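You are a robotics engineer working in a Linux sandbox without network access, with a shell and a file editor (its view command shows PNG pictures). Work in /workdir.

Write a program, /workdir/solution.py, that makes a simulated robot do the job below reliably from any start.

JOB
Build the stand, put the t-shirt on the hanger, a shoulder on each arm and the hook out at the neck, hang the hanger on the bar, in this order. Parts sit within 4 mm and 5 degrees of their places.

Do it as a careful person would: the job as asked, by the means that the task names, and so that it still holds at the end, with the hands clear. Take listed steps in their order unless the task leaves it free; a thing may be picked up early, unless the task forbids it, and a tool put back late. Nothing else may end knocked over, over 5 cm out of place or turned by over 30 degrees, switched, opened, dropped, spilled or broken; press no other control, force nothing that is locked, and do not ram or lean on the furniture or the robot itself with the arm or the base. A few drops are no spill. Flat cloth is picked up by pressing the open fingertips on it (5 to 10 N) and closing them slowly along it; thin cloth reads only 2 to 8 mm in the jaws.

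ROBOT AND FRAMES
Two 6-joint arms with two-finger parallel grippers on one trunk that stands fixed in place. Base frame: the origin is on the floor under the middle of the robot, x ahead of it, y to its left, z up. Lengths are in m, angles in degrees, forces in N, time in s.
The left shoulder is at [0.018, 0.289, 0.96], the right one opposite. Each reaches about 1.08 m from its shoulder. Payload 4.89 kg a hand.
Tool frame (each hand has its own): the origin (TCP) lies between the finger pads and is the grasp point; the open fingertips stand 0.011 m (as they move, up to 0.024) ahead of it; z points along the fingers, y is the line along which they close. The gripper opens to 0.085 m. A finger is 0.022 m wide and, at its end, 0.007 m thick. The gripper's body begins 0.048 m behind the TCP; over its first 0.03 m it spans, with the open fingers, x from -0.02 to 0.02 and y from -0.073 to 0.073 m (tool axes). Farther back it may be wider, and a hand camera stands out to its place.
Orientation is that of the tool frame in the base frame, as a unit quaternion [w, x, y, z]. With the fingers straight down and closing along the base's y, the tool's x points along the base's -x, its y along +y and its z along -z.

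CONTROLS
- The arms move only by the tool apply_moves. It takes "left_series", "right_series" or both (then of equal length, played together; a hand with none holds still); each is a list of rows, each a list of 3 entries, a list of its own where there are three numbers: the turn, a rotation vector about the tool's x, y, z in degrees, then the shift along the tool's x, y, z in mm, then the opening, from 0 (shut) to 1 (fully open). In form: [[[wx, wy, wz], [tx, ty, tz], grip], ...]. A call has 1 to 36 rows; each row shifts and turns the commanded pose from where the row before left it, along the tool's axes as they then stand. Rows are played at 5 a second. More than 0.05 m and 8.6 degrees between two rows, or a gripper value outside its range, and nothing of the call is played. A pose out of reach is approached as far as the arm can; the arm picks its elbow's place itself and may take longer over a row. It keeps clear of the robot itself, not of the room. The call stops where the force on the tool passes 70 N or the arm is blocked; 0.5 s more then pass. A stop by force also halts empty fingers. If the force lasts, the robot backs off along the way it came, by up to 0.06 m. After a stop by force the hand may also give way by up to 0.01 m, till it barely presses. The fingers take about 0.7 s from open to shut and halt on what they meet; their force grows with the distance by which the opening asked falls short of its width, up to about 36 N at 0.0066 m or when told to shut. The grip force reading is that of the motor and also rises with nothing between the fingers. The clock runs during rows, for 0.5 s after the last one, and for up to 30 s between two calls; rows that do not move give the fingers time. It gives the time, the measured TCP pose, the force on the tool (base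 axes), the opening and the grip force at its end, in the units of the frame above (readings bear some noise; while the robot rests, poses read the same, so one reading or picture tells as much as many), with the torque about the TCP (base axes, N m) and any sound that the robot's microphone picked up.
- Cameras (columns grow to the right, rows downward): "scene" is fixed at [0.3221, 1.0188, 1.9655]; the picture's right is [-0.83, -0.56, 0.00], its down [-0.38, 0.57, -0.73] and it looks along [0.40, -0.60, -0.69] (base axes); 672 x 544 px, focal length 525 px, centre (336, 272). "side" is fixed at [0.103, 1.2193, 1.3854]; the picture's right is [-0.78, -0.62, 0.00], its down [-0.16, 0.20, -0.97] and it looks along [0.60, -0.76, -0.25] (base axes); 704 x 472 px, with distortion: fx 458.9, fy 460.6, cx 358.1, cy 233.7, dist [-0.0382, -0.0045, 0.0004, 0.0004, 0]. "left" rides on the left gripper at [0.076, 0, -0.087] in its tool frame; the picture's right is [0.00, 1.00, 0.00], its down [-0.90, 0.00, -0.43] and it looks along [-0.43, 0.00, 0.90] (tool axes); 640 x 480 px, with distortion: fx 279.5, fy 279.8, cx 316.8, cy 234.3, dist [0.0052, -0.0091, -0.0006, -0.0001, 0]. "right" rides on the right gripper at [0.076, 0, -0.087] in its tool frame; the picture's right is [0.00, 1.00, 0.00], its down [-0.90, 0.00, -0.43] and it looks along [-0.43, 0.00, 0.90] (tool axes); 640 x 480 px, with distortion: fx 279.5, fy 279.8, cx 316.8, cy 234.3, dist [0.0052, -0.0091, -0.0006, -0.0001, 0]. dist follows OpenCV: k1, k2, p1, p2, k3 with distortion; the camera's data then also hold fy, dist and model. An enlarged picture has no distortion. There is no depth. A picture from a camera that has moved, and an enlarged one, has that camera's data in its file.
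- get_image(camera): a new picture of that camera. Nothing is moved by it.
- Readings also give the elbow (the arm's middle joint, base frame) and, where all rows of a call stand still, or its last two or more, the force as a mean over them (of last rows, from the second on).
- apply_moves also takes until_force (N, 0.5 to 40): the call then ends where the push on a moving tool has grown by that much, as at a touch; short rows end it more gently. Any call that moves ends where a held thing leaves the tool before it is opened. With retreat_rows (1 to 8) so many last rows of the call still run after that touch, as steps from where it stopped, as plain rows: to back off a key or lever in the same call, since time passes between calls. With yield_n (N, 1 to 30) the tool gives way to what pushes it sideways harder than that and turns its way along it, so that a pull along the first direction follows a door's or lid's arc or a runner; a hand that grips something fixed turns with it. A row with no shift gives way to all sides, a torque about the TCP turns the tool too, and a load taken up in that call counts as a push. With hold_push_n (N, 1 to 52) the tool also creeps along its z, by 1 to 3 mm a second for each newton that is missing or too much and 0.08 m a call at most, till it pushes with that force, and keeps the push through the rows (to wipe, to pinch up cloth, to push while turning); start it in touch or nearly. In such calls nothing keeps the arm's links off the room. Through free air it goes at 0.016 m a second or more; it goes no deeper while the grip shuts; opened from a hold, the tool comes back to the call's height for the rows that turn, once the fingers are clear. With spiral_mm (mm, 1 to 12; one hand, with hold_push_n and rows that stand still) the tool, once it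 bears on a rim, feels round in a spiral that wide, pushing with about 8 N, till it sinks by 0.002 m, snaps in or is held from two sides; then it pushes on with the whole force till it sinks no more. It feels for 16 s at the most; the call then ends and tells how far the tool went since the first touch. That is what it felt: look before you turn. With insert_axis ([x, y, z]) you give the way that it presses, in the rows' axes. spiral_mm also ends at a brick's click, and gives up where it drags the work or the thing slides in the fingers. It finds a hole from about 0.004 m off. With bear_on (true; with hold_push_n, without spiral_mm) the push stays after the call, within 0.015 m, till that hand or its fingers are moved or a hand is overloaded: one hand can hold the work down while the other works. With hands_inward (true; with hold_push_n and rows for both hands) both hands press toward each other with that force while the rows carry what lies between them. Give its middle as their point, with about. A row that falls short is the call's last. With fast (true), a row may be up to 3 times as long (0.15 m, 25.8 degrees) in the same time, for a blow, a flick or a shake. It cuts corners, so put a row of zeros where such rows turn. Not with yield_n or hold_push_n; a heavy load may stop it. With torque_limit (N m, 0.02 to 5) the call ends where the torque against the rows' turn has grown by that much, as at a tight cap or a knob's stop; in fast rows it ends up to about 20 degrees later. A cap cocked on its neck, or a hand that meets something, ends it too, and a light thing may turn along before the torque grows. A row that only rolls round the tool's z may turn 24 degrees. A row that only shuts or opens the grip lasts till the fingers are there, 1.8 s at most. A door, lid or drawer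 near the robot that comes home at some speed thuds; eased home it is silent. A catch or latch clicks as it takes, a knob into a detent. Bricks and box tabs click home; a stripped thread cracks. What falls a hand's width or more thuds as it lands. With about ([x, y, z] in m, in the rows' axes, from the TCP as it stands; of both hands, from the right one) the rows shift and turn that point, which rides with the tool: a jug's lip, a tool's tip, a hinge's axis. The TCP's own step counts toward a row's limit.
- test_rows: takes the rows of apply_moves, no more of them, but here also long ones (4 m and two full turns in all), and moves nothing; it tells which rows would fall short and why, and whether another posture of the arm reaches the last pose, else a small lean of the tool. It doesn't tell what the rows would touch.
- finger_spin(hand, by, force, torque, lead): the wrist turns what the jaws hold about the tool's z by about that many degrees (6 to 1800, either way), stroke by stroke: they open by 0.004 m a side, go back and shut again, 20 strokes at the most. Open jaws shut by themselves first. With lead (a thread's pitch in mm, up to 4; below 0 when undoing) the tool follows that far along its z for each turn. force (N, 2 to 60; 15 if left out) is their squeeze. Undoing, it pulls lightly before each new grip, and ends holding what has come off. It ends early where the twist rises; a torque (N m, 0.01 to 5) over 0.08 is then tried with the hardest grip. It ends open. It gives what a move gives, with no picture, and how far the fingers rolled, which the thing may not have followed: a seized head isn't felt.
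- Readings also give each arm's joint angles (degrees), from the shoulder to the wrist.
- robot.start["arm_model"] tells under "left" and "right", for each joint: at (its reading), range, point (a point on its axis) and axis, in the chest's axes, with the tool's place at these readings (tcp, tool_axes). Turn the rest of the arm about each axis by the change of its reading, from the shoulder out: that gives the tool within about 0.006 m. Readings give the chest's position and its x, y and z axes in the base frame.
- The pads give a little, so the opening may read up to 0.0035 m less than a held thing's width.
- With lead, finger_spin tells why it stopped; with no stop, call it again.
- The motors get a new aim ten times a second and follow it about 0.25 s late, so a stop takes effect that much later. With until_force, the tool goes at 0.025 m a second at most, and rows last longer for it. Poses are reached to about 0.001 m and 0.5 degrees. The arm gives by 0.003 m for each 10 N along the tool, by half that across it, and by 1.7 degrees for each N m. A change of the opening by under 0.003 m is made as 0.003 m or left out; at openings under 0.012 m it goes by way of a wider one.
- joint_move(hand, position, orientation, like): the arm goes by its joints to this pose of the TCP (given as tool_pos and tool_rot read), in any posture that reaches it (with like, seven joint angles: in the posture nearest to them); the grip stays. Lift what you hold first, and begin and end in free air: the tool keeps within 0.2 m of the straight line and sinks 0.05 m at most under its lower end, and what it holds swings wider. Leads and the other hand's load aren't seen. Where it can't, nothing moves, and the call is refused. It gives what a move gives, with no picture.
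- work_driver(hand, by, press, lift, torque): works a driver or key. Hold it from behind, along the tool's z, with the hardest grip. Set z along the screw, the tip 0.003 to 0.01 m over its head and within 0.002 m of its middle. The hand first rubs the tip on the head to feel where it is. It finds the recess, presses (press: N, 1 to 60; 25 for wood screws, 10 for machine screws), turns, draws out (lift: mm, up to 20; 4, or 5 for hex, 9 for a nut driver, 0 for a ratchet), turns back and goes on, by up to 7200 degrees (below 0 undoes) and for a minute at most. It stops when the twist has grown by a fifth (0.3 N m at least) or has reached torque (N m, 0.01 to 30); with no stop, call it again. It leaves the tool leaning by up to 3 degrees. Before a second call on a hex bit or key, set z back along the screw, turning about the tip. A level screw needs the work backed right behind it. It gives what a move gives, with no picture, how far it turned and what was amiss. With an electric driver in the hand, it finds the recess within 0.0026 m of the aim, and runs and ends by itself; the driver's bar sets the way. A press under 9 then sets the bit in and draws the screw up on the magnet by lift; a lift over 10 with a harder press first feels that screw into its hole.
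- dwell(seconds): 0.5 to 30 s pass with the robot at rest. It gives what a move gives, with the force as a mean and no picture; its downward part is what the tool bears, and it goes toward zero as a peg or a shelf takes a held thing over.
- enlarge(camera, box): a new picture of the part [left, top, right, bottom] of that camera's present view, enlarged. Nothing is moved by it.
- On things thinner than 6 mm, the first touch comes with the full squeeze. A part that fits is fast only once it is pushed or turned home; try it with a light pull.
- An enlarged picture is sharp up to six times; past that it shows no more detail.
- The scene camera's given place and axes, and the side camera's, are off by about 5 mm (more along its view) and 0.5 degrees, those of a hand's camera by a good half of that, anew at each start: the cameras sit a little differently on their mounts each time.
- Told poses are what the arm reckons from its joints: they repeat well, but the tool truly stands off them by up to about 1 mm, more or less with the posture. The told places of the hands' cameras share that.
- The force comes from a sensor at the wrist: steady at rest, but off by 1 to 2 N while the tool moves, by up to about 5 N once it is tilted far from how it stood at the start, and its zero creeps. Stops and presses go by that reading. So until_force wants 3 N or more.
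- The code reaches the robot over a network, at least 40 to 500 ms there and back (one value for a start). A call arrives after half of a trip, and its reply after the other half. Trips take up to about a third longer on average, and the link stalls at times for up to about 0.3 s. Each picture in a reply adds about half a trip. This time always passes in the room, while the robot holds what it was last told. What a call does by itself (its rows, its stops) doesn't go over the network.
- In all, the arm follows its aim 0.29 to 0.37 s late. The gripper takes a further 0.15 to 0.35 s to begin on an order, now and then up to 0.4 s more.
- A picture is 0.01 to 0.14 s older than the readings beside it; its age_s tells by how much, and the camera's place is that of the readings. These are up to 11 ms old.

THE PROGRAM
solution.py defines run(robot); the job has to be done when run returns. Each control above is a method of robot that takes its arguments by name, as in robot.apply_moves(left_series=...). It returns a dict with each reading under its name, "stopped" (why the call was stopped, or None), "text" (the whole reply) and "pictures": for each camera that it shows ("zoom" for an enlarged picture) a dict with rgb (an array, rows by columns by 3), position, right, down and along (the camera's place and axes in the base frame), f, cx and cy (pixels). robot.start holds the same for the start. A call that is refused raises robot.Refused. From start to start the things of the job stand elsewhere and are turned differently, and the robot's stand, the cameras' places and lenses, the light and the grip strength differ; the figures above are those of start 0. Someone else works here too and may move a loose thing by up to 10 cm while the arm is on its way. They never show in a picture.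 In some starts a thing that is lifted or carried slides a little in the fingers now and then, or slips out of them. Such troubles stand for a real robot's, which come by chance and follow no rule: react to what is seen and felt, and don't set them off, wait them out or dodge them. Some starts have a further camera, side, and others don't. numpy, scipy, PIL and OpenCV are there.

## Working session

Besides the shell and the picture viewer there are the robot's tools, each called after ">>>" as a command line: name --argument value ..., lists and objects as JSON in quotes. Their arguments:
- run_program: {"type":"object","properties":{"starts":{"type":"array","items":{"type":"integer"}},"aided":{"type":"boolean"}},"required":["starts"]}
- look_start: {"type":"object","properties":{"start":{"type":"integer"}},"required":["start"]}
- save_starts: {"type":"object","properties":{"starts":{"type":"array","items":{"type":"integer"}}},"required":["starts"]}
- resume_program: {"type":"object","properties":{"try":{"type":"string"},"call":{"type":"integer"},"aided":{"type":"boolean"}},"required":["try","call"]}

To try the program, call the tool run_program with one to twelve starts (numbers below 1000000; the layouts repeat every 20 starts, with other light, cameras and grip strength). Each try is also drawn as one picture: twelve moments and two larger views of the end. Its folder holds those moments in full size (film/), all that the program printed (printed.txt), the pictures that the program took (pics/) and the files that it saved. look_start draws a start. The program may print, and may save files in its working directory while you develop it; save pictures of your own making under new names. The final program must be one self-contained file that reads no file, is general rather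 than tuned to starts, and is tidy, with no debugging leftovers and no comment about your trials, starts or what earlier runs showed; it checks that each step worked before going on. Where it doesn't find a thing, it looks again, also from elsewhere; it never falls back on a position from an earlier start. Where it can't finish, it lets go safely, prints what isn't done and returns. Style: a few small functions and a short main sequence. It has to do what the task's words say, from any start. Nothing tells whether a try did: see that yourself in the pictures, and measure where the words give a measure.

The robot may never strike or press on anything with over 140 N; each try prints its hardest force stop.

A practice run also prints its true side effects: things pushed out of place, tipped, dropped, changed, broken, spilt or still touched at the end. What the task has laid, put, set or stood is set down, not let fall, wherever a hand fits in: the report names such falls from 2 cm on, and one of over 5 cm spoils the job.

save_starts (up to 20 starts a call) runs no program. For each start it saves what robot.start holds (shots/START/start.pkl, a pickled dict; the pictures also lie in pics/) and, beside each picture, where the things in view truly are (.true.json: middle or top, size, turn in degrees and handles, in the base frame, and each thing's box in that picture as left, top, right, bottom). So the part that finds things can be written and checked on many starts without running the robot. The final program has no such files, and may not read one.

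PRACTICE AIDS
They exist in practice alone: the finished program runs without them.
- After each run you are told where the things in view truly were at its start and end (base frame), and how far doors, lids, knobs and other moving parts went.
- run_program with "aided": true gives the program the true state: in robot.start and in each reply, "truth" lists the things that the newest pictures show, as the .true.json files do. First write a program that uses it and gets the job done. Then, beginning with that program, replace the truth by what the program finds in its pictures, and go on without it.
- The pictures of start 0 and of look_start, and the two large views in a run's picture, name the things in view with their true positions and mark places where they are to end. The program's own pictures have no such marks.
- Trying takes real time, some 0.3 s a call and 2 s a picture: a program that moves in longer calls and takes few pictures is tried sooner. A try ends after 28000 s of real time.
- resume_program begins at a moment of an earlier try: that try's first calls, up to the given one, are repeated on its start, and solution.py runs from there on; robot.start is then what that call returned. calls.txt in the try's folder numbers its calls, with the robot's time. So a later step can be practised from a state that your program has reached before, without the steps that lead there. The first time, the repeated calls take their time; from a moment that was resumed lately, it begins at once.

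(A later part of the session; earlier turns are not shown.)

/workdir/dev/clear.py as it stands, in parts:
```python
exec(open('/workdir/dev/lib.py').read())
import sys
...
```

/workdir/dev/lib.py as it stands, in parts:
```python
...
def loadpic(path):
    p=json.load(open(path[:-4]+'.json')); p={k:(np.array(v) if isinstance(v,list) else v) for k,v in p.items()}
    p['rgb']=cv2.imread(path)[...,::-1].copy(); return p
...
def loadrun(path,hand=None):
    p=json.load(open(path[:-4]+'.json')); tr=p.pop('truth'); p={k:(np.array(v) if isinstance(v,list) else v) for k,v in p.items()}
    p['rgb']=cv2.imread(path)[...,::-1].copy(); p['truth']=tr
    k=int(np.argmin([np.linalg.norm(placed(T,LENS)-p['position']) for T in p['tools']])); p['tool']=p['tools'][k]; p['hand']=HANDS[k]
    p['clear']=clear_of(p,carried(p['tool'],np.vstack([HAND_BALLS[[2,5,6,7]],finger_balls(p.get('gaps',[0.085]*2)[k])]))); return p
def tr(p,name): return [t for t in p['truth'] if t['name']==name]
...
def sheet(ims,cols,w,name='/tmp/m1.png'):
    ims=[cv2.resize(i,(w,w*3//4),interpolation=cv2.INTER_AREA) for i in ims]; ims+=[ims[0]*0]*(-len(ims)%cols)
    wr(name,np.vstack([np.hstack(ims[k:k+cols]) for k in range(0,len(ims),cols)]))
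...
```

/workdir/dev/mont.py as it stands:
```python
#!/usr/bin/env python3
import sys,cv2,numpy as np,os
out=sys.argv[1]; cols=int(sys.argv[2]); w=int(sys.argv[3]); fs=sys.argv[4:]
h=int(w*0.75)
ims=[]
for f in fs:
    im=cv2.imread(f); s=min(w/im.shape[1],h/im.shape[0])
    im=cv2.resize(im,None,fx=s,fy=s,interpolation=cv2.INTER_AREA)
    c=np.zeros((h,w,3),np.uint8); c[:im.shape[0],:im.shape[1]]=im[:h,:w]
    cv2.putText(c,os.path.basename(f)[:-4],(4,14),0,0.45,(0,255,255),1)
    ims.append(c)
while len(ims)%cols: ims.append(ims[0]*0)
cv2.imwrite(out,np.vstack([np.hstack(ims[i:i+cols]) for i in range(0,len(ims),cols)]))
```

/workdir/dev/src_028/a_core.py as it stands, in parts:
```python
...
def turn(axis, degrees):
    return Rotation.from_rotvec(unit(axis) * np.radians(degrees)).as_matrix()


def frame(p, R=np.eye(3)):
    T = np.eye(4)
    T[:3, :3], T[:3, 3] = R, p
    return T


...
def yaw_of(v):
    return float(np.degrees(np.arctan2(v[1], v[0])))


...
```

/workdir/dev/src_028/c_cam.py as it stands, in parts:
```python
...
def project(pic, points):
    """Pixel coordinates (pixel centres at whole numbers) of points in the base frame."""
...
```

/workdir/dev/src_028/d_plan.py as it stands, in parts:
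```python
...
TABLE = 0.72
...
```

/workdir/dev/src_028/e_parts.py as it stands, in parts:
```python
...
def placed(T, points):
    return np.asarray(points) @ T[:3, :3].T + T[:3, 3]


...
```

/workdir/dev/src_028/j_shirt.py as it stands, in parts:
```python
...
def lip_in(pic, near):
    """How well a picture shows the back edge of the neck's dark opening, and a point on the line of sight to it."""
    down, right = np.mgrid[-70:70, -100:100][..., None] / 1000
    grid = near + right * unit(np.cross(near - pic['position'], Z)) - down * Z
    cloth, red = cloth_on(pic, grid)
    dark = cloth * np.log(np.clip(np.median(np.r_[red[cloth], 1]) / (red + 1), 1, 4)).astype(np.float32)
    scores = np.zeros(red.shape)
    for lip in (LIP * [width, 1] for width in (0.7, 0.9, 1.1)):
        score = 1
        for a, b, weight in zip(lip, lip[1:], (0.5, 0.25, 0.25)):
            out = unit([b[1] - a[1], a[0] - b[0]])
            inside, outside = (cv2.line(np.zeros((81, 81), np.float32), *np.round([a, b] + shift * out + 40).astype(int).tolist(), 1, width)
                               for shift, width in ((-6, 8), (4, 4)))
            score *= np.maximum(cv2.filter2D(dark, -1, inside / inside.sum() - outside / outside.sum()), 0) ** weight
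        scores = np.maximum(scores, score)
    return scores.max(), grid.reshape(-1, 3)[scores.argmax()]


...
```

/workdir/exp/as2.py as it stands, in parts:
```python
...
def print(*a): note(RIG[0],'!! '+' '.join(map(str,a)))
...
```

```bash
cd /workdir && for n in 113 102 118 127 114 103; do echo "=== $n"; cut -c11-250 runs/028_start$n/log.txt | grep -v "cal \|thud" ; done; head -c 12 runs/028_start116/log.txt; tail -1 runs/028_start116/log.txt | head -c 12
```

```text
=== 113
t=0.0] {'reach': 0.26} 
t=52.5]    stop stopped in row 3 (right hand): the held thing left the tool; the commanded pose is now the measured one [] 
t=111.5] sleeve err [-1,-0,-1] 
t=133.4] neck az -105 at [60,-0,-316] err [-23,12,-7] 16 0.85 1.22
t=139.7] d gaps 0.0021 0.0021 F [2.  0.2 2.8] neckR [-39,-4,6] sl ['-24,55,-53', '-14,103,-234', '-90,41,-208', '-29,55,313'] 
t=154.0] mouth gaps 0.0849 0.0015 F [ 1.9 -0.3  1.6] neckR [-27,3,35] sl ['251,242,-70', '244,32,-73', '225,-95,-66', '153,290,-64'] 
t=173.0] pick left hanger 1.00 err [-1,-2,1] y-78 t90 gap 0.0069 #3:82
t=197.4] e gaps 0.0063 0.0015 F [ 1.9 -0.2  1.3] neckR [-28,2,35] tcp [-218,51,-164] FL [ 0.6915  0.0033 -1.0256] TL [-0.1581  0.0002 -0.1212] hanger [-0,-1,-1] tilt 90 dyaw 0 neckH [-238,45,-125] sl ['-399,-14,-329', '-463,-13,57'] lean 14
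t=199.0]    stop stopped in row 4 (left hand): the force on the tool passed its limit at 103 N (the readings are from after the [] 
t=199.0] !! the collar does not follow: stopped in row 4 (left hand): the force on the tool passed its limit at 103 N (the readings are from after the stop); the commanded pose is now the measured one; trying again 
t=201.0] e gaps 0.0063 0.0015 F [ 2.1 -0.2  1.2] neckR [-27,3,35] tcp [-219,49,-164] FL [-0.3803 -0.2067 -0.9913] TL [-0.1437 -0.01    0.0431] hanger [1,-1,-0] tilt 90 dyaw -2 neckH [-238,43,-125] sl ['-397,-19,-330', '-463,-15,56'] 
t=207.2] i gaps 0.006 0.0015 F [1.2 0.6 2. ] neckR [-24,17,29] tcp [161,27,-161] FL [ 0.8973 -1.5982  0.0219] TL [-0.0237 -0.03   -0.1214] hanger [1,-2,0] tilt 88 dyaw -2 neckH [121,28,-154] sl ['108,-74,-297', '-139,-49,-48'] 
t=213.1] !! the hanger did not go into the neck; trying again 
t=215.2] re gaps 0.006 0.0015 F [ 2.3 -0.3  1.2] neckR [-7,11,28] tcp [-219,49,-165] FL [ 0.1704  0.1994 -0.4703] TL [-0.0752 -0.0001 -0.0273] hanger [1,-2,-0] tilt 88 dyaw -2 neckH [-221,35,-138] sl ['-372,-23,-346', '-383,-20,2'] 
t=221.6] ri gaps 0.006 0.0015 F [1.3 0.5 1.9] neckR [-27,8,35] tcp [162,28,-159] FL [ 0.7339 -1.1001 -0.5579] TL [-0.1087 -0.0007 -0.1148] hanger [1,-1,-0] tilt 89 dyaw -2 neckH [117,28,-163] sl ['119,-74,-291', '-180,-19,-124'] 
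t=227.5] !! GAVE UP Failed('the hanger did not go into the neck') 
=== 102
t=0.0] {'tug': 0.005} 
=== 118
t=0.0] {'above': 0.01, 'slide': 0.045} 
t=124.6] sleeve err [-1,0,-1] 
t=147.6] neck az -71 at [59,4,-315] err [3,0,-0] 0 1.23 1.35
t=154.9] d gaps 0.002 0.0016 F [ 0.9 -0.4  1.3] neckR [-38,-0,10] sl ['-45,79,-57', '-51,125,-238', '-112,37,-212', '-48,76,313'] 
t=169.6] mouth gaps 0.0851 0.0016 F [ 0.  -0.2  0.5] neckR [-20,-1,34] sl ['216,273,-75', '223,40,-75', '213,-65,-73', '129,305,-73'] 
t=189.3] pick left hanger 1.00 err [-1,1,1] y-81 t90 gap 0.0065 #3:79
t=213.6] e gaps 0.0065 0.0016 F [ 0.6 -0.1  0.7] neckR [-21,-1,34] tcp [-219,52,-163] FL [ 0.1395  1.0993 -0.0451] TL [-0.0269  0.0302 -0.013 ] hanger [0,-1,-1] tilt 90 dyaw 0 neckH [-239,43,-130] sl ['-382,-17,-312', '-467,-17,58'] lean 4
t=221.0] i gaps 0.0065 0.0016 F [ 0.5 -1.   0.3] neckR [-16,13,31] tcp [163,27,-160] FL [-0.3501 -0.3027 -0.4072] TL [-0.0879 -0.0205  0.0515] hanger [0,-1,-1] tilt 90 dyaw 0 neckH [126,20,-156] sl ['98,-75,-275', '-138,-74,-42'] 
t=227.8] !! the hanger did not go into the neck; trying again 
t=230.1] re gaps 0.0065 0.0016 F [ 0.5 -0.5  0.6] neckR [-10,1,30] tcp [-219,52,-166] FL [-0.5399  1.     -0.4884] TL [-0.1024  0.02    0.0722] hanger [-0,-1,-1] tilt 90 dyaw -0 neckH [-232,38,-141] sl ['-373,-21,-323', '-378,-19,13'] 
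t=236.7] ri gaps 0.0065 0.0016 F [ 0.5 -0.5  0.8] neckR [-14,13,31] tcp [160,28,-160] FL [ 0.2508 -0.1992 -0.1935] TL [-0.0515 -0.0103 -0.0561] hanger [-0,-1,-0] tilt 90 dyaw 0 neckH [124,19,-156] sl ['101,-74,-279', '-136,-73,-39'] 
t=243.6] !! the hanger did not go into the neck; trying again 
t=245.9] rre gaps 0.0065 0.0016 F [ 0.5 -0.8  0.9] neckR [-9,-1,30] tcp [-219,52,-164] FL [-0.3961  0.9008  0.3628] TL [ 0.0143 -0.0001  0.0848] hanger [-0,-2,-1] tilt 89 dyaw 0 neckH [-234,37,-141] sl ['-373,-21,-327', '-376,-19,14'] 
t=252.6] rri gaps 0.0065 0.0016 F [ 0.9 -0.7  0.8] neckR [-15,13,31] tcp [162,26,-160] FL [-0.5117 -0.2    -0.5641] TL [-0.1102 -0.01    0.0485] hanger [0,-2,-0] tilt 89 dyaw 0 neckH [127,18,-156] sl ['105,-75,-279', '-134,-73,-40'] 
t=259.4] !! GAVE UP Failed('the hanger did not go into the neck') 
=== 127
t=0.0] {'side': 0.035, 'relay': 1} 
t=121.2] sleeve err [-2,1,-1] 
t=142.4] neck az -108 at [47,-1,-323] err [-4,-9,14] -8 0.75 1.29
t=148.9] !! the neck is hidden; trying again 
t=160.1] neck az -139 at [86,-5,-320] err none 0.27 1.08
t=166.6] !! the neck is hidden; trying again 
t=177.8] neck az -140 at [60,-5,-326] err none 0.43 1.28
t=184.3] !! the neck is hidden; trying again 
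t=195.5] neck az -161 at [77,-7,-322] err none 0.29 0.33
t=202.0] !! the neck is hidden; trying again 
t=213.3] neck az -179 at [75,-8,-326] err none 0.22 0.12
t=219.8] !! the neck is hidden; trying again 
t=231.0] neck az -172 at [79,-8,-324] err none 0.13 0.13
t=237.5] !! GAVE UP Failed('the neck is hidden') 
=== 114
t=0.0] {'side': 0.055, 'relay': 1} 
t=19.9]    stop stopped in row 3 (left hand): the held thing left the tool; the commanded pose is now the measured one [] 
t=40.7]    stop stopped in row 3 (left hand): the held thing left the tool; the commanded pose is now the measured one [] 
t=137.1] sleeve err [-1,-1,-1] 
t=161.9] neck az -94 at [43,1,-318] err [-1,-5,15] -4 1.06 1.23
t=169.3] !! the neck is hidden; trying again 
t=182.0] neck az -86 at [49,3,-319] err [10,-8,5] -7 0.69 0.64
t=189.5] d gaps 0.0019 0.0 F [-0.7 -0.9  1.2] neckR [-35,14,7] sl ['-25,92,-61', '-5,134,-244', '-102,65,-216', '-11,87,303'] 
t=194.1] !! the right hand missed the collar; trying again 
t=199.1] neck az -82 at [51,3,-319] err [12,-11,2] -9 0.71 0.87
t=206.6] d gaps 0.0019 0.0 F [-0.4 -1.1  1.2] neckR [-40,18,9] sl ['-27,95,-58', '-6,136,-241', '-103,68,-213', '-13,91,306'] 
t=211.4] !! the right hand missed the collar; trying again 
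t=216.3] neck az -82 at [51,3,-319] err [12,-11,2] -9 0.74 0.89
t=223.8] d gaps 0.0019 0.0 F [ 0.  -1.3  1.2] neckR [-41,15,7] sl ['-27,95,-58', '-8,137,-241', '-104,68,-213', '-13,90,306'] 
t=228.6] !! the right hand missed the collar; trying again 
t=233.4] neck az -82 at [52,3,-319] err [12,-10,1] -8 0.70 0.90
t=240.8] d gaps 0.0019 0.0 F [-0.6 -1.1  1.1] neckR [-41,18,7] sl ['-28,96,-57', '-9,137,-240', '-105,69,-212', '-14,91,307'] 
t=245.3] !! the right hand missed the collar; trying again 
t=250.3] neck az -83 at [51,3,-319] err [13,-9,0] -7 0.71 0.93
t=257.8] d gaps 0.0019 0.0 F [-0.3 -1.   1.2] neckR [-40,6,12] sl ['-23,91,-56', '-11,137,-239', '-97,61,-212', '-14,91,308'] 
t=262.7] !! GAVE UP Failed('the right hand missed the collar') 
=== 103
t=0.0] {'slide': 0.035} 
t=111.4] sleeve err [0,0,-1] 
t=134.3] neck az -64 at [51,5,-318] err [1,2,7] 2 1.11 1.28
t=143.3] d gaps 0.0021 0.0021 F [ 2.2  0.3 -1.2] neckR [-22,1,5] sl ['-55,57,-74', '-63,108,-255', '-100,20,-229', '-57,55,293'] 
t=158.0] mouth gaps 0.0853 0.0016 F [ 1.4  0.6 -1.3] neckR [-16,2,18] sl ['183,291,-70', '240,75,-73', '235,-23,-62', '92,301,-64'] 
t=180.3] pick left hanger 1.00 err [1,-0,1] y-107 t90 gap 0.0068 #3:85
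t=196.8] e gaps 0.006 0.0016 F [ 2.  -0.7 -0.5] neckR [-16,2,18] tcp [-218,48,-165] FL [-0.2127  0.2006  0.3384] TL [ 0.0202 -0.0198  0.0245] hanger [0,-4,1] tilt 86 dyaw -1 neckH [-229,47,-142] sl ['-404,-14,-309', '-454,-14,41'] lean 14
t=202.2]    stop stopped in row 21 (left hand): the force on the tool passed its limit at 89 N (the readings are from after the [] 
t=202.2] !! the collar does not follow: stopped in row 21 (left hand): the force on the tool passed its limit at 89 N (the readings are from after the stop); the commanded pose is now the measured one; trying again 
t=203.8]    stop stopped in row 4 (right hand): the force on the tool passed its limit at 104 N (the readings are from after th [] 
t=203.8] travel left to [0.2812 0.0445 0.779 ] [ 41.594   17.4623 134.0125 151.4747  90.     -21.406 ] at [ 27.7  19.9 116.8 129.8 105.5   0.3]: 'clock: 203.8\nleft_tool_pos: [0.4579, 0.1324, 0.83]\nleft_tool_rot: [-0.027, 0.242, 0.959, 0.1
t=203.8] !! the left hand did not get there: stopped in row 4 (right hand): the force on the tool passed its limit at 104 N (the readings are from after the stop); the commanded pose is now the measured one; trying again 
t=206.2] travel left to [0.2812 0.0445 0.779 ] [ 41.594   17.4623 134.0125 151.4747  90.     -21.406 ] at [ 41.1  17.8 132.9 151.7  88.7 -19.7]: 'clock: 206.2\nleft_tool_pos: [0.2892, 0.0351, 0.7826]\nleft_tool_rot: [0.007, 0.506, 0.862, -0
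t=206.2] !! GAVE UP Failed('the left hand did not get there: None') 
[11:23:52 t=[12:04:16 t=
```

```bash
cd /workdir && cat dev/g.sh && cat > /tmp/v.py <<'EOF'
exec(open('/workdir/dev/lib.py').read())
ims=[]
for n in (116,105,103,101,110,112,113,118):
    p=loadrun(f'/workdir/runs/028_start{n}/mouth_left.png')
    im=(255*(p['rgb']/255.)**0.6).astype(np.uint8).copy()
    s=tr(p,'t-shirt')[0]; u=project(p,np.array(s['neck'])); cv2.circle(im,tuple(np.round(u).astype(int)),3,(0,255,0),-1)
    im=im[::-1,::-1][90:390,110:510].copy()
    cv2.putText(im,str(n),(5,20),0,0.7,(255,255,0),2); ims.append(im)
sheet(ims,3,600)
EOF
python3 /tmp/v.py
```

```text
#!/bin/bash
# montage with gamma: g.sh cols width files -> /tmp/m1.png
python3 /workdir/dev/mont.py /tmp/m1.png "$@"
python3 -c "
import cv2,numpy as np
im=cv2.imread('/tmp/m1.png'); cv2.imwrite('/tmp/m1.png',(255*(im/255.)**0.6).astype(np.uint8))"
```

View /tmp/m1.png

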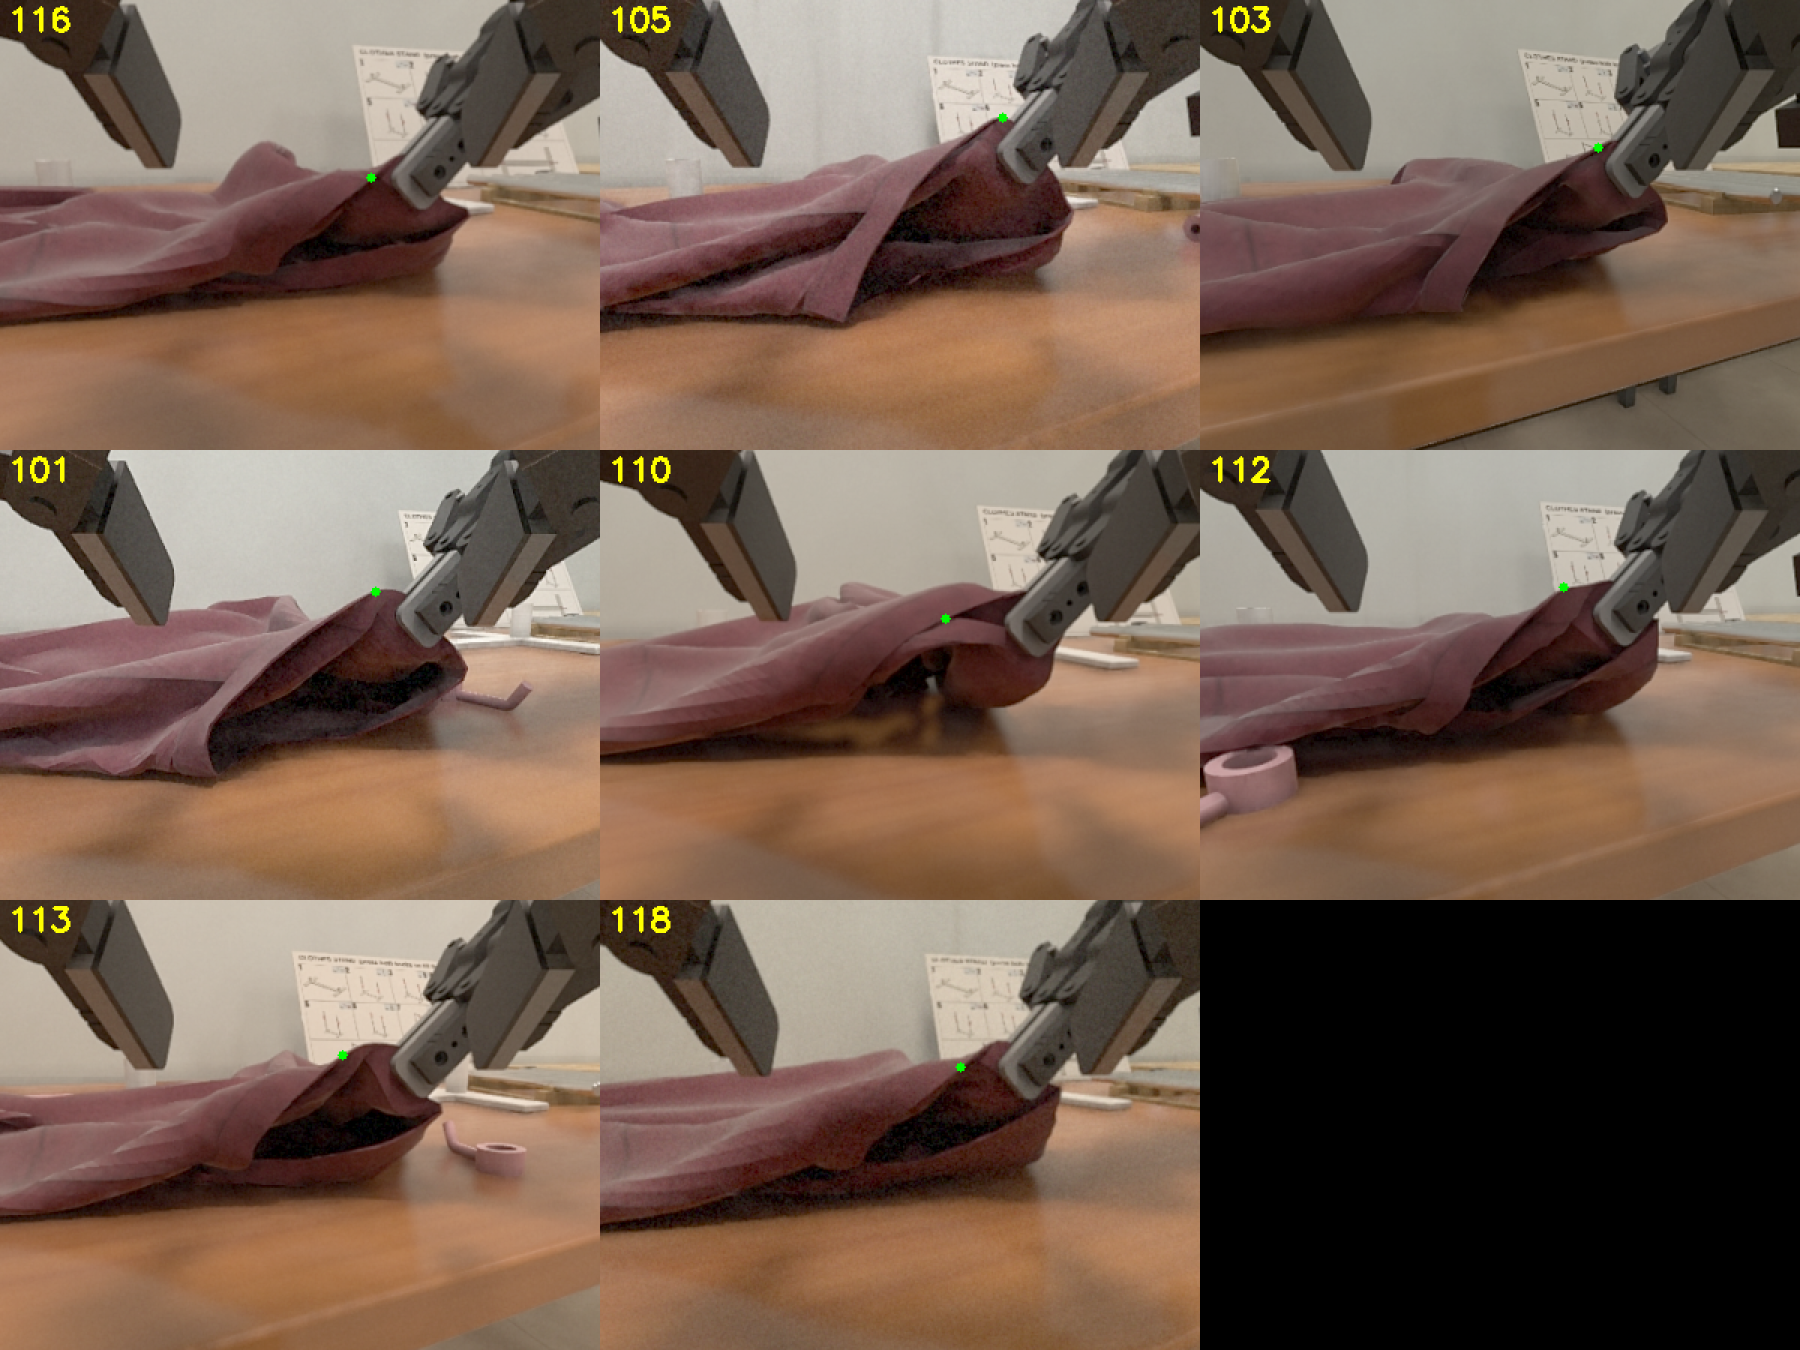

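```bash
cd /workdir && grep -n "PAR = " dev/src_026/j_shirt.py; grep -n -A14 "^VARIANTS" exp/sh16.py | cut -c1-160; grep -n -A22 "^def thread" dev/src_026/k_hanger.py | cut -c1-200; cat > /tmp/v.py <<'EOF'
exec(open('/workdir/dev/lib.py').read())
ims=[]
for n in (116,105,103,101,110,112,113,118):
    p=loadrun(f'/workdir/runs/028_start{n}/mouth_left.png')
    T=p['tools'][1]; W=frame([*T[:2,3],TABLE],turn(Z,yaw_of(T[:3,2])-90))
    z,y=np.mgrid[110:-10:-0.25,120:-40:-0.25]/1000
    P=placed(W,np.stack([0*y+0.01,y,z],-1)); uv=project(p,P).astype(np.float32)
    im=cv2.remap(p['rgb'],uv[...,0],uv[...,1],cv2.INTER_CUBIC); im=(255*(im/255.)**0.6).astype(np.uint8).copy()
    px=lambda y,z:(int((0.12-y)*4000),int((0.11-z)*4000))
    for yy in np.arange(-.04,.121,.02):
        for zz in np.arange(0,.11,.02): cv2.circle(im,px(yy,zz),2 if abs(yy)>1e-6 else 4,(255,255,255),-1)
    cv2.circle(im,px(0.047,0.023),5,(0,255,0),-1)
    cv2.putText(im,str(n),(5,20),0,0.7,(255,255,0),2); ims.append(im)
    print(n,((p['position']-W[:3,3])@W[:3,:3]).round(3),((np.array(tr(p,'t-shirt')[0]['neck'])-W[:3,3])@W[:3,:3]).round(3))
sheet(ims,3,560)
EOF
python3 /tmp/v.py
```

```text
8:PAR = dict(deep=0.01, slide=0.03, height=0.06, ease=0.0, lean=48, roll=0, skew=-8, nose=0.024, side=0.04, over=1, settle=0.08, rho=0.045, last=0.055)
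58:VARIANTS={1:{},
59- 10:dict(height=0.05,ease=0.03,over=0),
60- 11:dict(slide=0.04,height=0.045,nose=0.022,settle=0),
61- 16:dict(slide=0.02,height=0.07,nose=0.028,over=0,settle=0.1),
62- 5:dict(height=0.055,ease=0.02,roll=-25,rho=0.042,last=0.05),
63- 12:dict(slide=0.035,height=0.06,roll=20,side=0.05,over=0,settle=0.06),
64- 13:dict(slide=0.025,height=0.045,ease=0.03,side=0.03,nose=0.022,rho=0.048),
65- 2:dict(slide=0.035,height=0.065,ease=0.015,lean=55,settle=0,last=0.05),
66- 18:dict(slide=0.04,height=0.055,lean=40,side=0.05)}
67-def again(rig,step,changes,undo=None):
68-    for k,change in enumerate(changes+[None]):
69-        TAG[0]=str(k) if k else ''
70-        try: step(); break
71-        except Failed as e:
72-            if change is None: raise
70:def thread_way(rig):
71-    T, side, low = collar_up(rig), PAR['side'], PAR['nose']
72-    return [(level_hanger(rig, -0.06, side - 0.01, low, 30), T), (level_hanger(rig, 0.03, side + 0.005, low, 30), T),
73-            (level_hanger(rig, 0.085, 0.09, 0.03, 45), shifted(T, (0.03 - PAR['ease']) * X)), stance(level_hanger(rig, 0.105, 0.17, 0.03, 62), -0.03, -0.13, 0.04, 30),
74-            stance(level_hanger(rig, 0.12, 0.26, 0.03, 75), 0.06, -0.125 if PAR['over'] else -0.15, 0.036, 18)]
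75-
76-
77:def thread(rig):
78-    """Pushes the hanger's first arm through the neck into the left sleeve."""
79-    measure_hook(rig, 'left', 'left', 0 * Z)
80-    way = thread_way(rig)
81-    travel(rig, 'left', shifted(holding(rig, 'left', way[0][0]), 0.03 * Z))
82-    lead(rig, way[:1])
83-    moment(rig, 'e')
84-    lead(rig, way[1:3], step=0.02)
85-    moment(rig, 'f')
86-    lead(rig, way[3:], step=0.02)
87-    moment(rig, 'h')
88-
89-
90-def crux_way(rig):
91-    H = level_hanger(rig, 0.12, 0.26, 0.085, 75)
92-    round_nose = [stance(H, *(NOSE + PAR['rho'] * heading(-90 - yaw)[:2] + 0.005 * heading(-yaw)[:2]), -0.004, max(yaw, -90))
93-                  for yaw in (-25, -50, -75, -100)]
94-    along_bar = [stance(H, 0.11, -0.118, 0.033, 15), stance(H, 0.16, -0.118, 0.033, 8), stance(H, 0.162, -0.146, 0.025, 5)] if PAR['over'] else \
95-        [stance(H, 0.07, -0.15, 0.02, 15), stance(H, 0.11, -0.146, -0.004, 12)]
96-    return [along_bar + [stance(H, 0.162, -0.102 - PAR['rho'], -0.004, 3)], round_nose[:2], round_nose[2:],
97-            [stance(H, 0.19, -0.059, -0.004, -90), stance(H, 0.15, -0.036, 0, -85)]]
98-
99-
116 [-0.169  0.112  0.073] [-0.     0.032  0.059]
105 [-0.16   0.125  0.072] [0.    0.019 0.085]
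103 [-0.151  0.14   0.073] [-0.002  0.025  0.073]
101 [-0.166  0.107  0.074] [-0.001  0.033  0.076]
110 [-0.17   0.099  0.074] [-0.001  0.049  0.065]
112 [-0.162  0.118  0.071] [-0.005  0.039  0.075]
113 [-0.169  0.097  0.072] [-0.003  0.044  0.069]
118 [-0.159  0.118  0.075] [0.001 0.039 0.066]
```

View /tmp/m1.png

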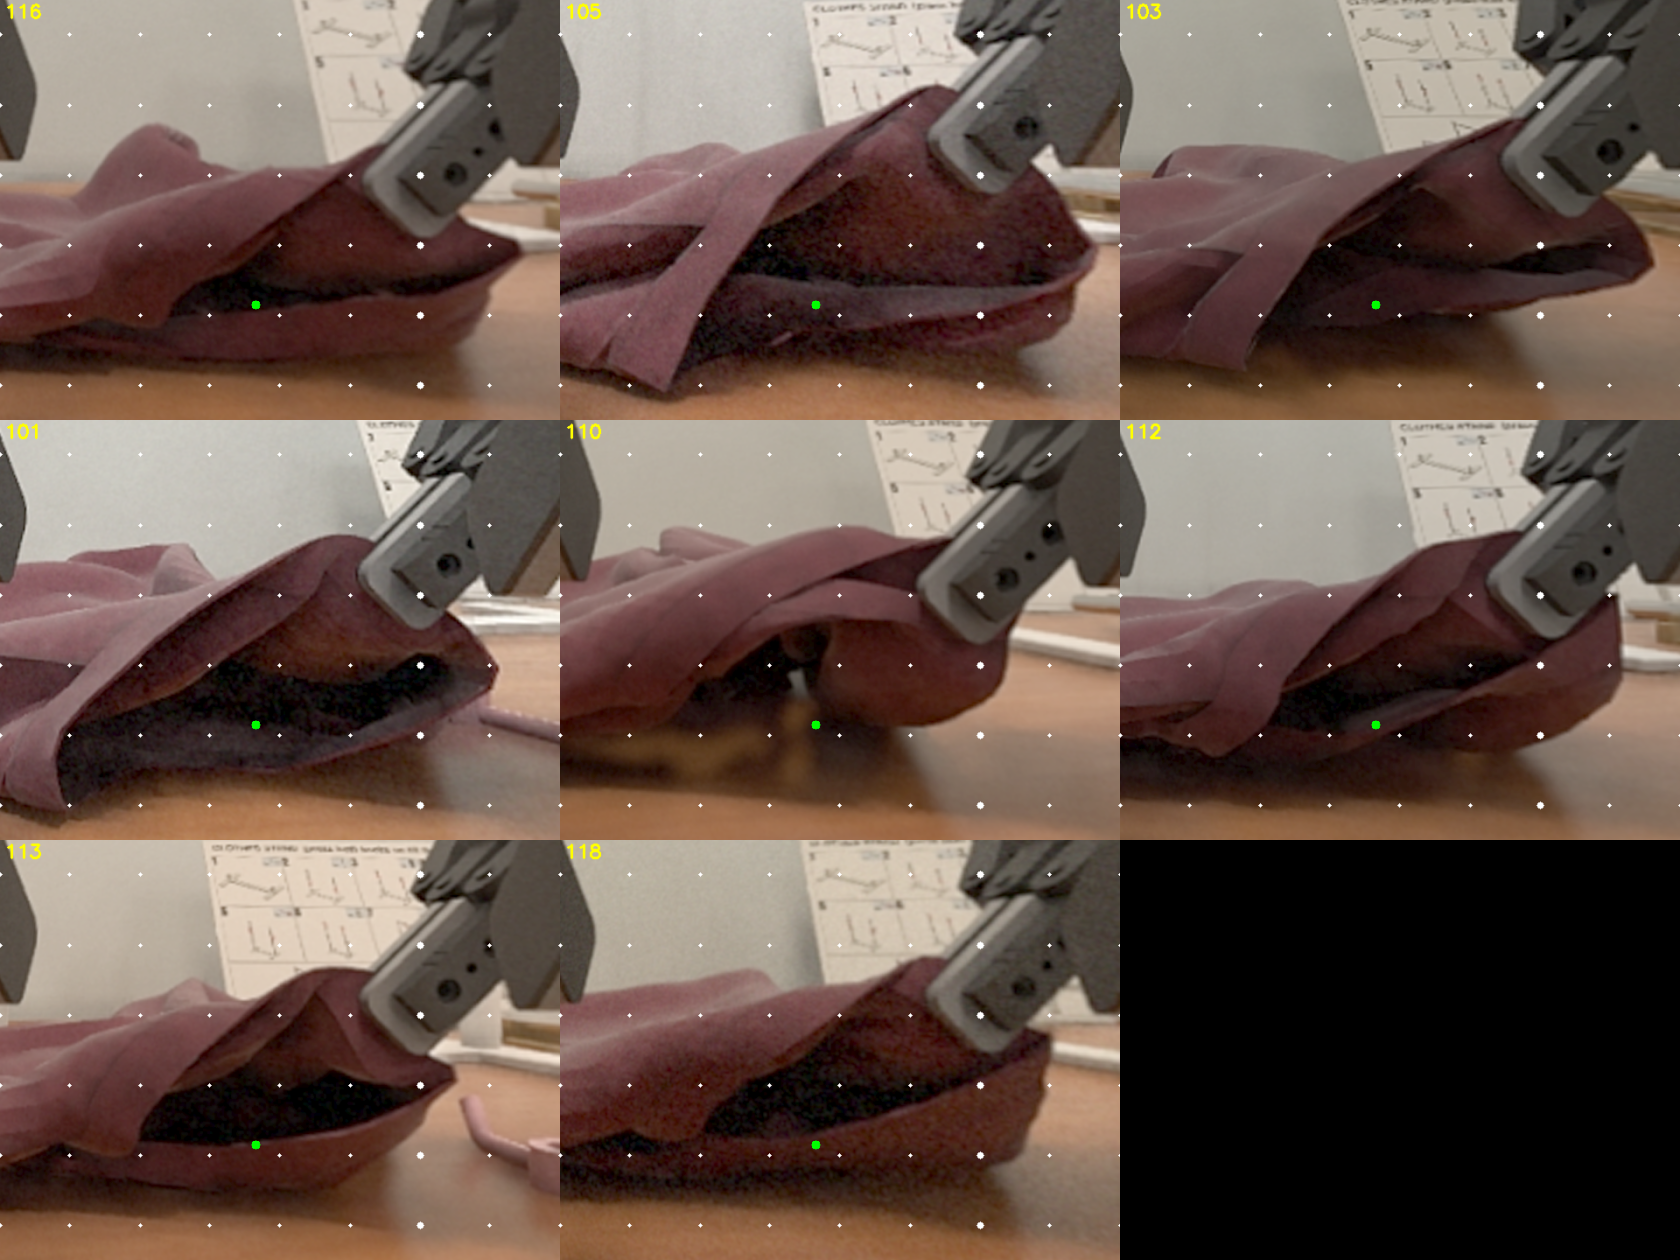

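```bash
cd /workdir && cat > /tmp/v.py <<'EOF'
exec(open('/workdir/dev/lib.py').read())
ims=[]
for n in (116,105):
  for f in ('i_scene','p_right','q_scene','z0_left'):
    fn=f'/workdir/runs/028_start{n}/{f}.png'
    if not os.path.exists(fn):
        fn=sorted(glob.glob(f'/workdir/runs/028_start{n}/pics/*left.png'))[-1]; p=loadpic(fn)
    else: p=loadrun(fn)
    im=(255*(p['rgb']/255.)**0.6).astype(np.uint8).copy()
    if 'truth' in p:
        s=tr(p,'t-shirt')[0]; u=project(p,np.array(s['neck'])); cv2.circle(im,tuple(np.round(u).astype(int)),3,(0,255,0),-1)
    if 'scene' not in f: im=im[::-1,::-1].copy()
    cv2.putText(im,str(n)+f,(5,20),0,0.7,(255,255,0),2); ims.append(im)
sheet([ims[k] for k in (0,2,3,4,6,7)],3,600)
EOF
python3 /tmp/v.py
```

```text
(no output)
```

View /tmp/m1.png

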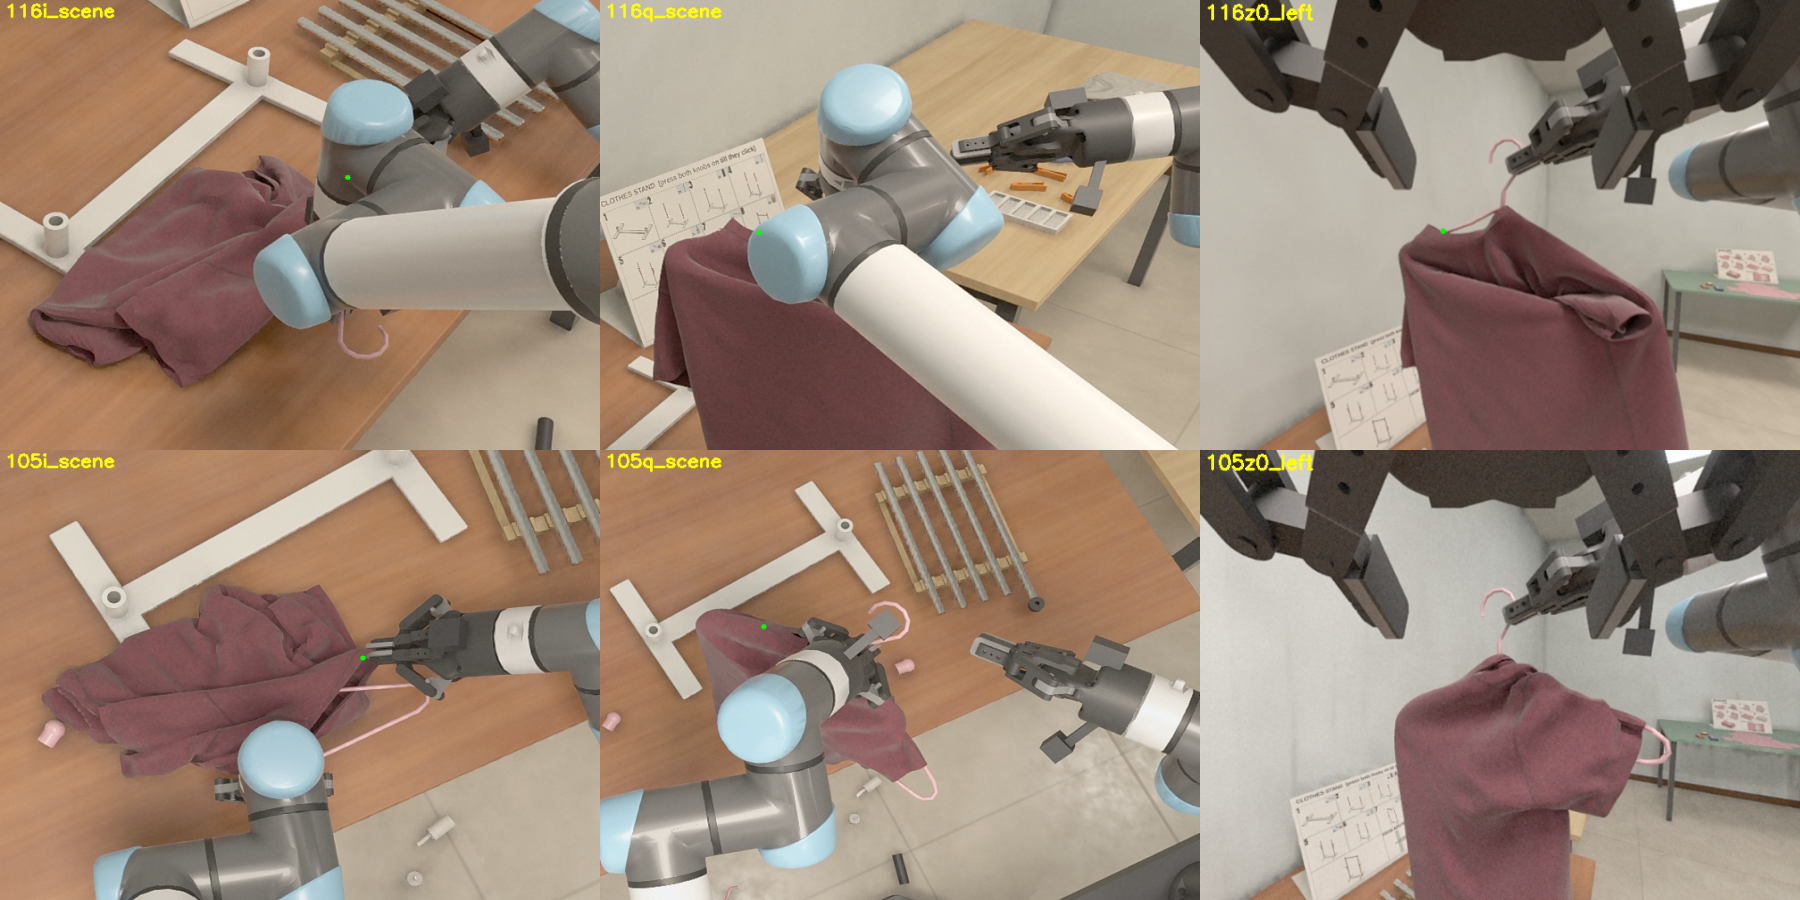

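```bash
cd /workdir && ls runs/026_start11/*.png | xargs -n1 basename | tr '\n' ' '; ls runs/028_start116/film | tr '\n' ' '; grep -h " [hq] gaps\| [efr] gaps" runs/026_start{1,10,11,12,18,2,16,5}/log.txt | cut -c11-330 | sed 's/F \[[^]]*\]//; s/FL \[[^]]*\]//; s/TL \[[^]]*\]//' | cut -c1-200 | head -40
```

```text
b_right.png d_right.png e_right.png f_right.png f_scene.png film.png h_right.png h_scene.png heap0.png heap1.png j_right.png l_right.png mouth_left.png neck134.png neck136.png p_right.png p_scene.png q_right.png q_scene.png r_left.png r_right.png x_left.png y_left.png z_left.png 00_0s.png 01_23s.png 02_42s.png 03_59s.png 04_77s.png 05_95s.png 06_117s.png 07_146s.png 08_172s.png 09_193s.png 10_236s.png 11_266s.png t=186.9] e gaps 0.0064 0.0016  neckR [-23,3,25] tcp [-222,56,-159]   hanger [-3,-0,2] tilt 91 dyaw 3 neckH [-237,58,-128] sl ['-412,-14,-320', '-471,-17,44'] 
t=190.3] f gaps 0.0064 0.0016  neckR [-21,4,25] tcp [-86,57,-125]   hanger [-2,-0,2] tilt 90 dyaw 3 neckH [-107,56,-98] sl ['-207,-12,-312', '-354,-21,27'] 
t=193.6] h gaps 0.0064 0.0016  neckR [-20,7,29] tcp [60,37,-125]   hanger [-2,0,2] tilt 89 dyaw 2 neckH [28,35,-108] sl ['84,-12,-302', '-227,-27,-94'] 
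t=185.0] e gaps 0.0064 0.0015  neckR [-17,1,19] tcp [-248,50,-175]   hanger [-3,-0,2] tilt 90 dyaw 3 neckH [-261,50,-152] sl ['-388,-24,-313', '-466,4,36'] 
t=188.2] f gaps 0.0064 0.0015  neckR [-18,-0,20] tcp [-81,44,-128]   hanger [-4,0,2] tilt 90 dyaw 2 neckH [-100,45,-109] sl ['-182,-28,-298', '-345,-1,22'] 
t=191.4] h gaps 0.0064 0.0015  neckR [-17,4,19] tcp [61,36,-151]   hanger [-4,-1,2] tilt 90 dyaw 2 neckH [38,37,-139] sl ['88,-29,-283', '-231,-1,-116'] 
t=188.0] e gaps 0.0063 0.0018  neckR [-17,-0,31] tcp [-222,47,-161]   hanger [-1,-1,3] tilt 87 dyaw -0 neckH [-239,39,-132] sl ['-385,-15,-319', '-458,-17,72'] 
t=191.1] f gaps 0.0063 0.0018  neckR [-18,5,30] tcp [-83,37,-127]   hanger [-0,-2,2] tilt 87 dyaw 0 neckH [-104,30,-99] sl ['-180,-26,-301', '-348,-27,60'] 
t=194.2] h gaps 0.0063 0.0018  neckR [-20,9,30] tcp [60,38,-124]   hanger [-1,-2,3] tilt 87 dyaw -0 neckH [29,35,-105] sl ['108,-20,-277', '-241,-23,-63'] 
t=218.0] q gaps 0.0063 0.0168  neckR [90,-16,222] tcp [-105,-5,104]   hanger [1,-4,2] tilt 41 dyaw -3 neckH [72,-20,-57] sl ['-124,-367,-343', '105,-389,-383', '220,-173,-189', '-214,-21,-132'] 
t=225.9] r gaps 0.0063 0.0049  neckR [60,1,133] tcp [-32,1,46]   hanger [1,1,1] tilt 49 dyaw 2 neckH [72,3,-56] sl ['-115,-371,-346', '141,-361,-390', '241,-133,-195', '-214,-31,-131'] 
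t=203.5] e gaps 0.0067 0.0019  neckR [-21,5,23] tcp [-217,59,-169]   hanger [-2,1,2] tilt 90 dyaw 1 neckH [-234,59,-143] sl ['-361,-12,-343', '-446,-22,49'] 
t=206.9] f gaps 0.0067 0.0019  neckR [-19,7,22] tcp [-84,55,-126]   hanger [-2,1,2] tilt 89 dyaw 1 neckH [-104,55,-105] sl ['-154,-21,-318', '-338,-27,45'] 
t=210.7] h gaps 0.0067 0.0019  neckR [-20,9,26] tcp [60,35,-151]   hanger [-2,0,2] tilt 90 dyaw 1 neckH [32,35,-132] sl ['157,-18,-247', '-228,-29,-67'] 
t=237.0] q gaps 0.007 0.0166  neckR [63,-4,243] tcp [-105,1,103]   hanger [2,-3,2] tilt 41 dyaw -3 neckH [101,-4,-40] sl ['-108,-368,-313', '99,-383,-356', '177,-200,-187', '-171,-10,-116'] 
t=245.9] r gaps 0.007 0.0048  neckR [38,15,158] tcp [-32,2,45]   hanger [1,1,2] tilt 48 dyaw 1 neckH [103,16,-44] sl ['-84,-369,-323', '128,-357,-371', '200,-166,-195', '-171,-17,-114'] 
t=177.5] e gaps 0.0063 0.0015  neckR [-25,5,30] tcp [-216,53,-168]   hanger [-0,1,2] tilt 90 dyaw -0 neckH [-231,46,-133] sl ['-404,3,-318', '-459,-18,54'] 
t=180.6] f gaps 0.0063 0.0015  neckR [-23,9,30] tcp [-83,49,-127]   hanger [-1,0,2] tilt 90 dyaw 0 neckH [-103,41,-95] sl ['-203,-1,-302', '-353,-21,45'] 
t=183.6] h gaps 0.0063 0.0015  neckR [-23,10,32] tcp [60,37,-124]   hanger [-1,0,1] tilt 89 dyaw -0 neckH [25,36,-103] sl ['71,2,-293', '-245,-24,-70'] 
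t=207.1] q gaps 0.0069 0.0168  neckR [74,7,242] tcp [-107,-1,103]   hanger [1,-3,2] tilt 44 dyaw -4 neckH [95,4,-50] sl ['-128,-349,-351', '107,-378,-379', '200,-195,-184', '-189,-15,-125'] 
t=215.2] r gaps 0.0069 0.0048  neckR [45,15,150] tcp [-32,1,47]   hanger [2,1,1] tilt 49 dyaw -1 neckH [94,16,-46] sl ['-120,-345,-357', '133,-359,-384', '218,-170,-189', '-188,-19,-126'] 
t=175.5] e gaps 0.0075 0.0015  neckR [-24,-4,24] tcp [-232,65,-170]   hanger [-6,-1,2] tilt 90 dyaw 5 neckH [-252,71,-143] sl ['-389,-17,-326', '-460,-15,52'] 
t=178.7] f gaps 0.0075 0.0015  neckR [-22,1,23] tcp [-85,57,-127]   hanger [-6,0,3] tilt 90 dyaw 4 neckH [-106,62,-103] sl ['-184,-26,-309', '-347,-24,41'] 
t=181.7] h gaps 0.0075 0.0015  neckR [-21,11,26] tcp [60,37,-124]   hanger [-6,0,2] tilt 89 dyaw 4 neckH [32,38,-103] sl ['112,-23,-277', '-241,-23,-73'] 
t=205.5] q gaps 0.0067 0.0168  neckR [105,-4,231] tcp [-108,-0,103]   hanger [-6,-16,7] tilt 20 dyaw 12 neckH [73,-5,-75] sl ['-102,-391,-296', '78,-394,-353', '146,-212,-188', '-186,-87,-83'] 
t=213.2] r gaps 0.006 0.006  neckR [89,49,114] tcp [-32,1,45]   hanger [-5,-13,7] tilt 26 dyaw 43 neckH [45,48,-77] sl ['0,-405,-311', '134,-311,-409', '160,-99,-248', '-136,-169,-51'] 
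t=199.3] e gaps 0.0065 0.0016  neckR [-13,-1,7] tcp [-219,67,-161]   hanger [-3,-1,2] tilt 88 dyaw 1 neckH [-227,72,-149] sl ['-411,-21,-317', '-438,-2,33'] 
t=202.6] f gaps 0.0065 0.0016  neckR [-14,1,8] tcp [-85,64,-126]   hanger [-2,-1,3] tilt 88 dyaw 1 neckH [-95,69,-115] sl ['-210,-25,-304', '-321,-7,28'] 
t=206.1] h gaps 0.0067 0.0016  neckR [-15,-0,9] tcp [60,36,-150]   hanger [-2,-0,3] tilt 89 dyaw -0 neckH [44,42,-145] sl ['96,-22,-271', '-222,-18,-75'] 
t=196.5] e gaps 0.0065 0.0015  neckR [-23,-0,19] tcp [-237,57,-170]   hanger [-3,-0,2] tilt 90 dyaw 2 neckH [-243,59,-141] sl ['-416,8,-325', '-466,-10,43'] 
t=200.1] f gaps 0.0065 0.0015  neckR [-23,2,19] tcp [-82,48,-128]   hanger [-3,-0,2] tilt 90 dyaw 2 neckH [-94,50,-101] sl ['-208,-0,-316', '-349,-19,29'] 
t=203.9] h gaps 0.0065 0.0015  neckR [-20,5,21] tcp [60,37,-125]   hanger [-2,-1,2] tilt 90 dyaw 2 neckH [34,40,-111] sl ['87,-6,-301', '-227,-20,-90'] 
```

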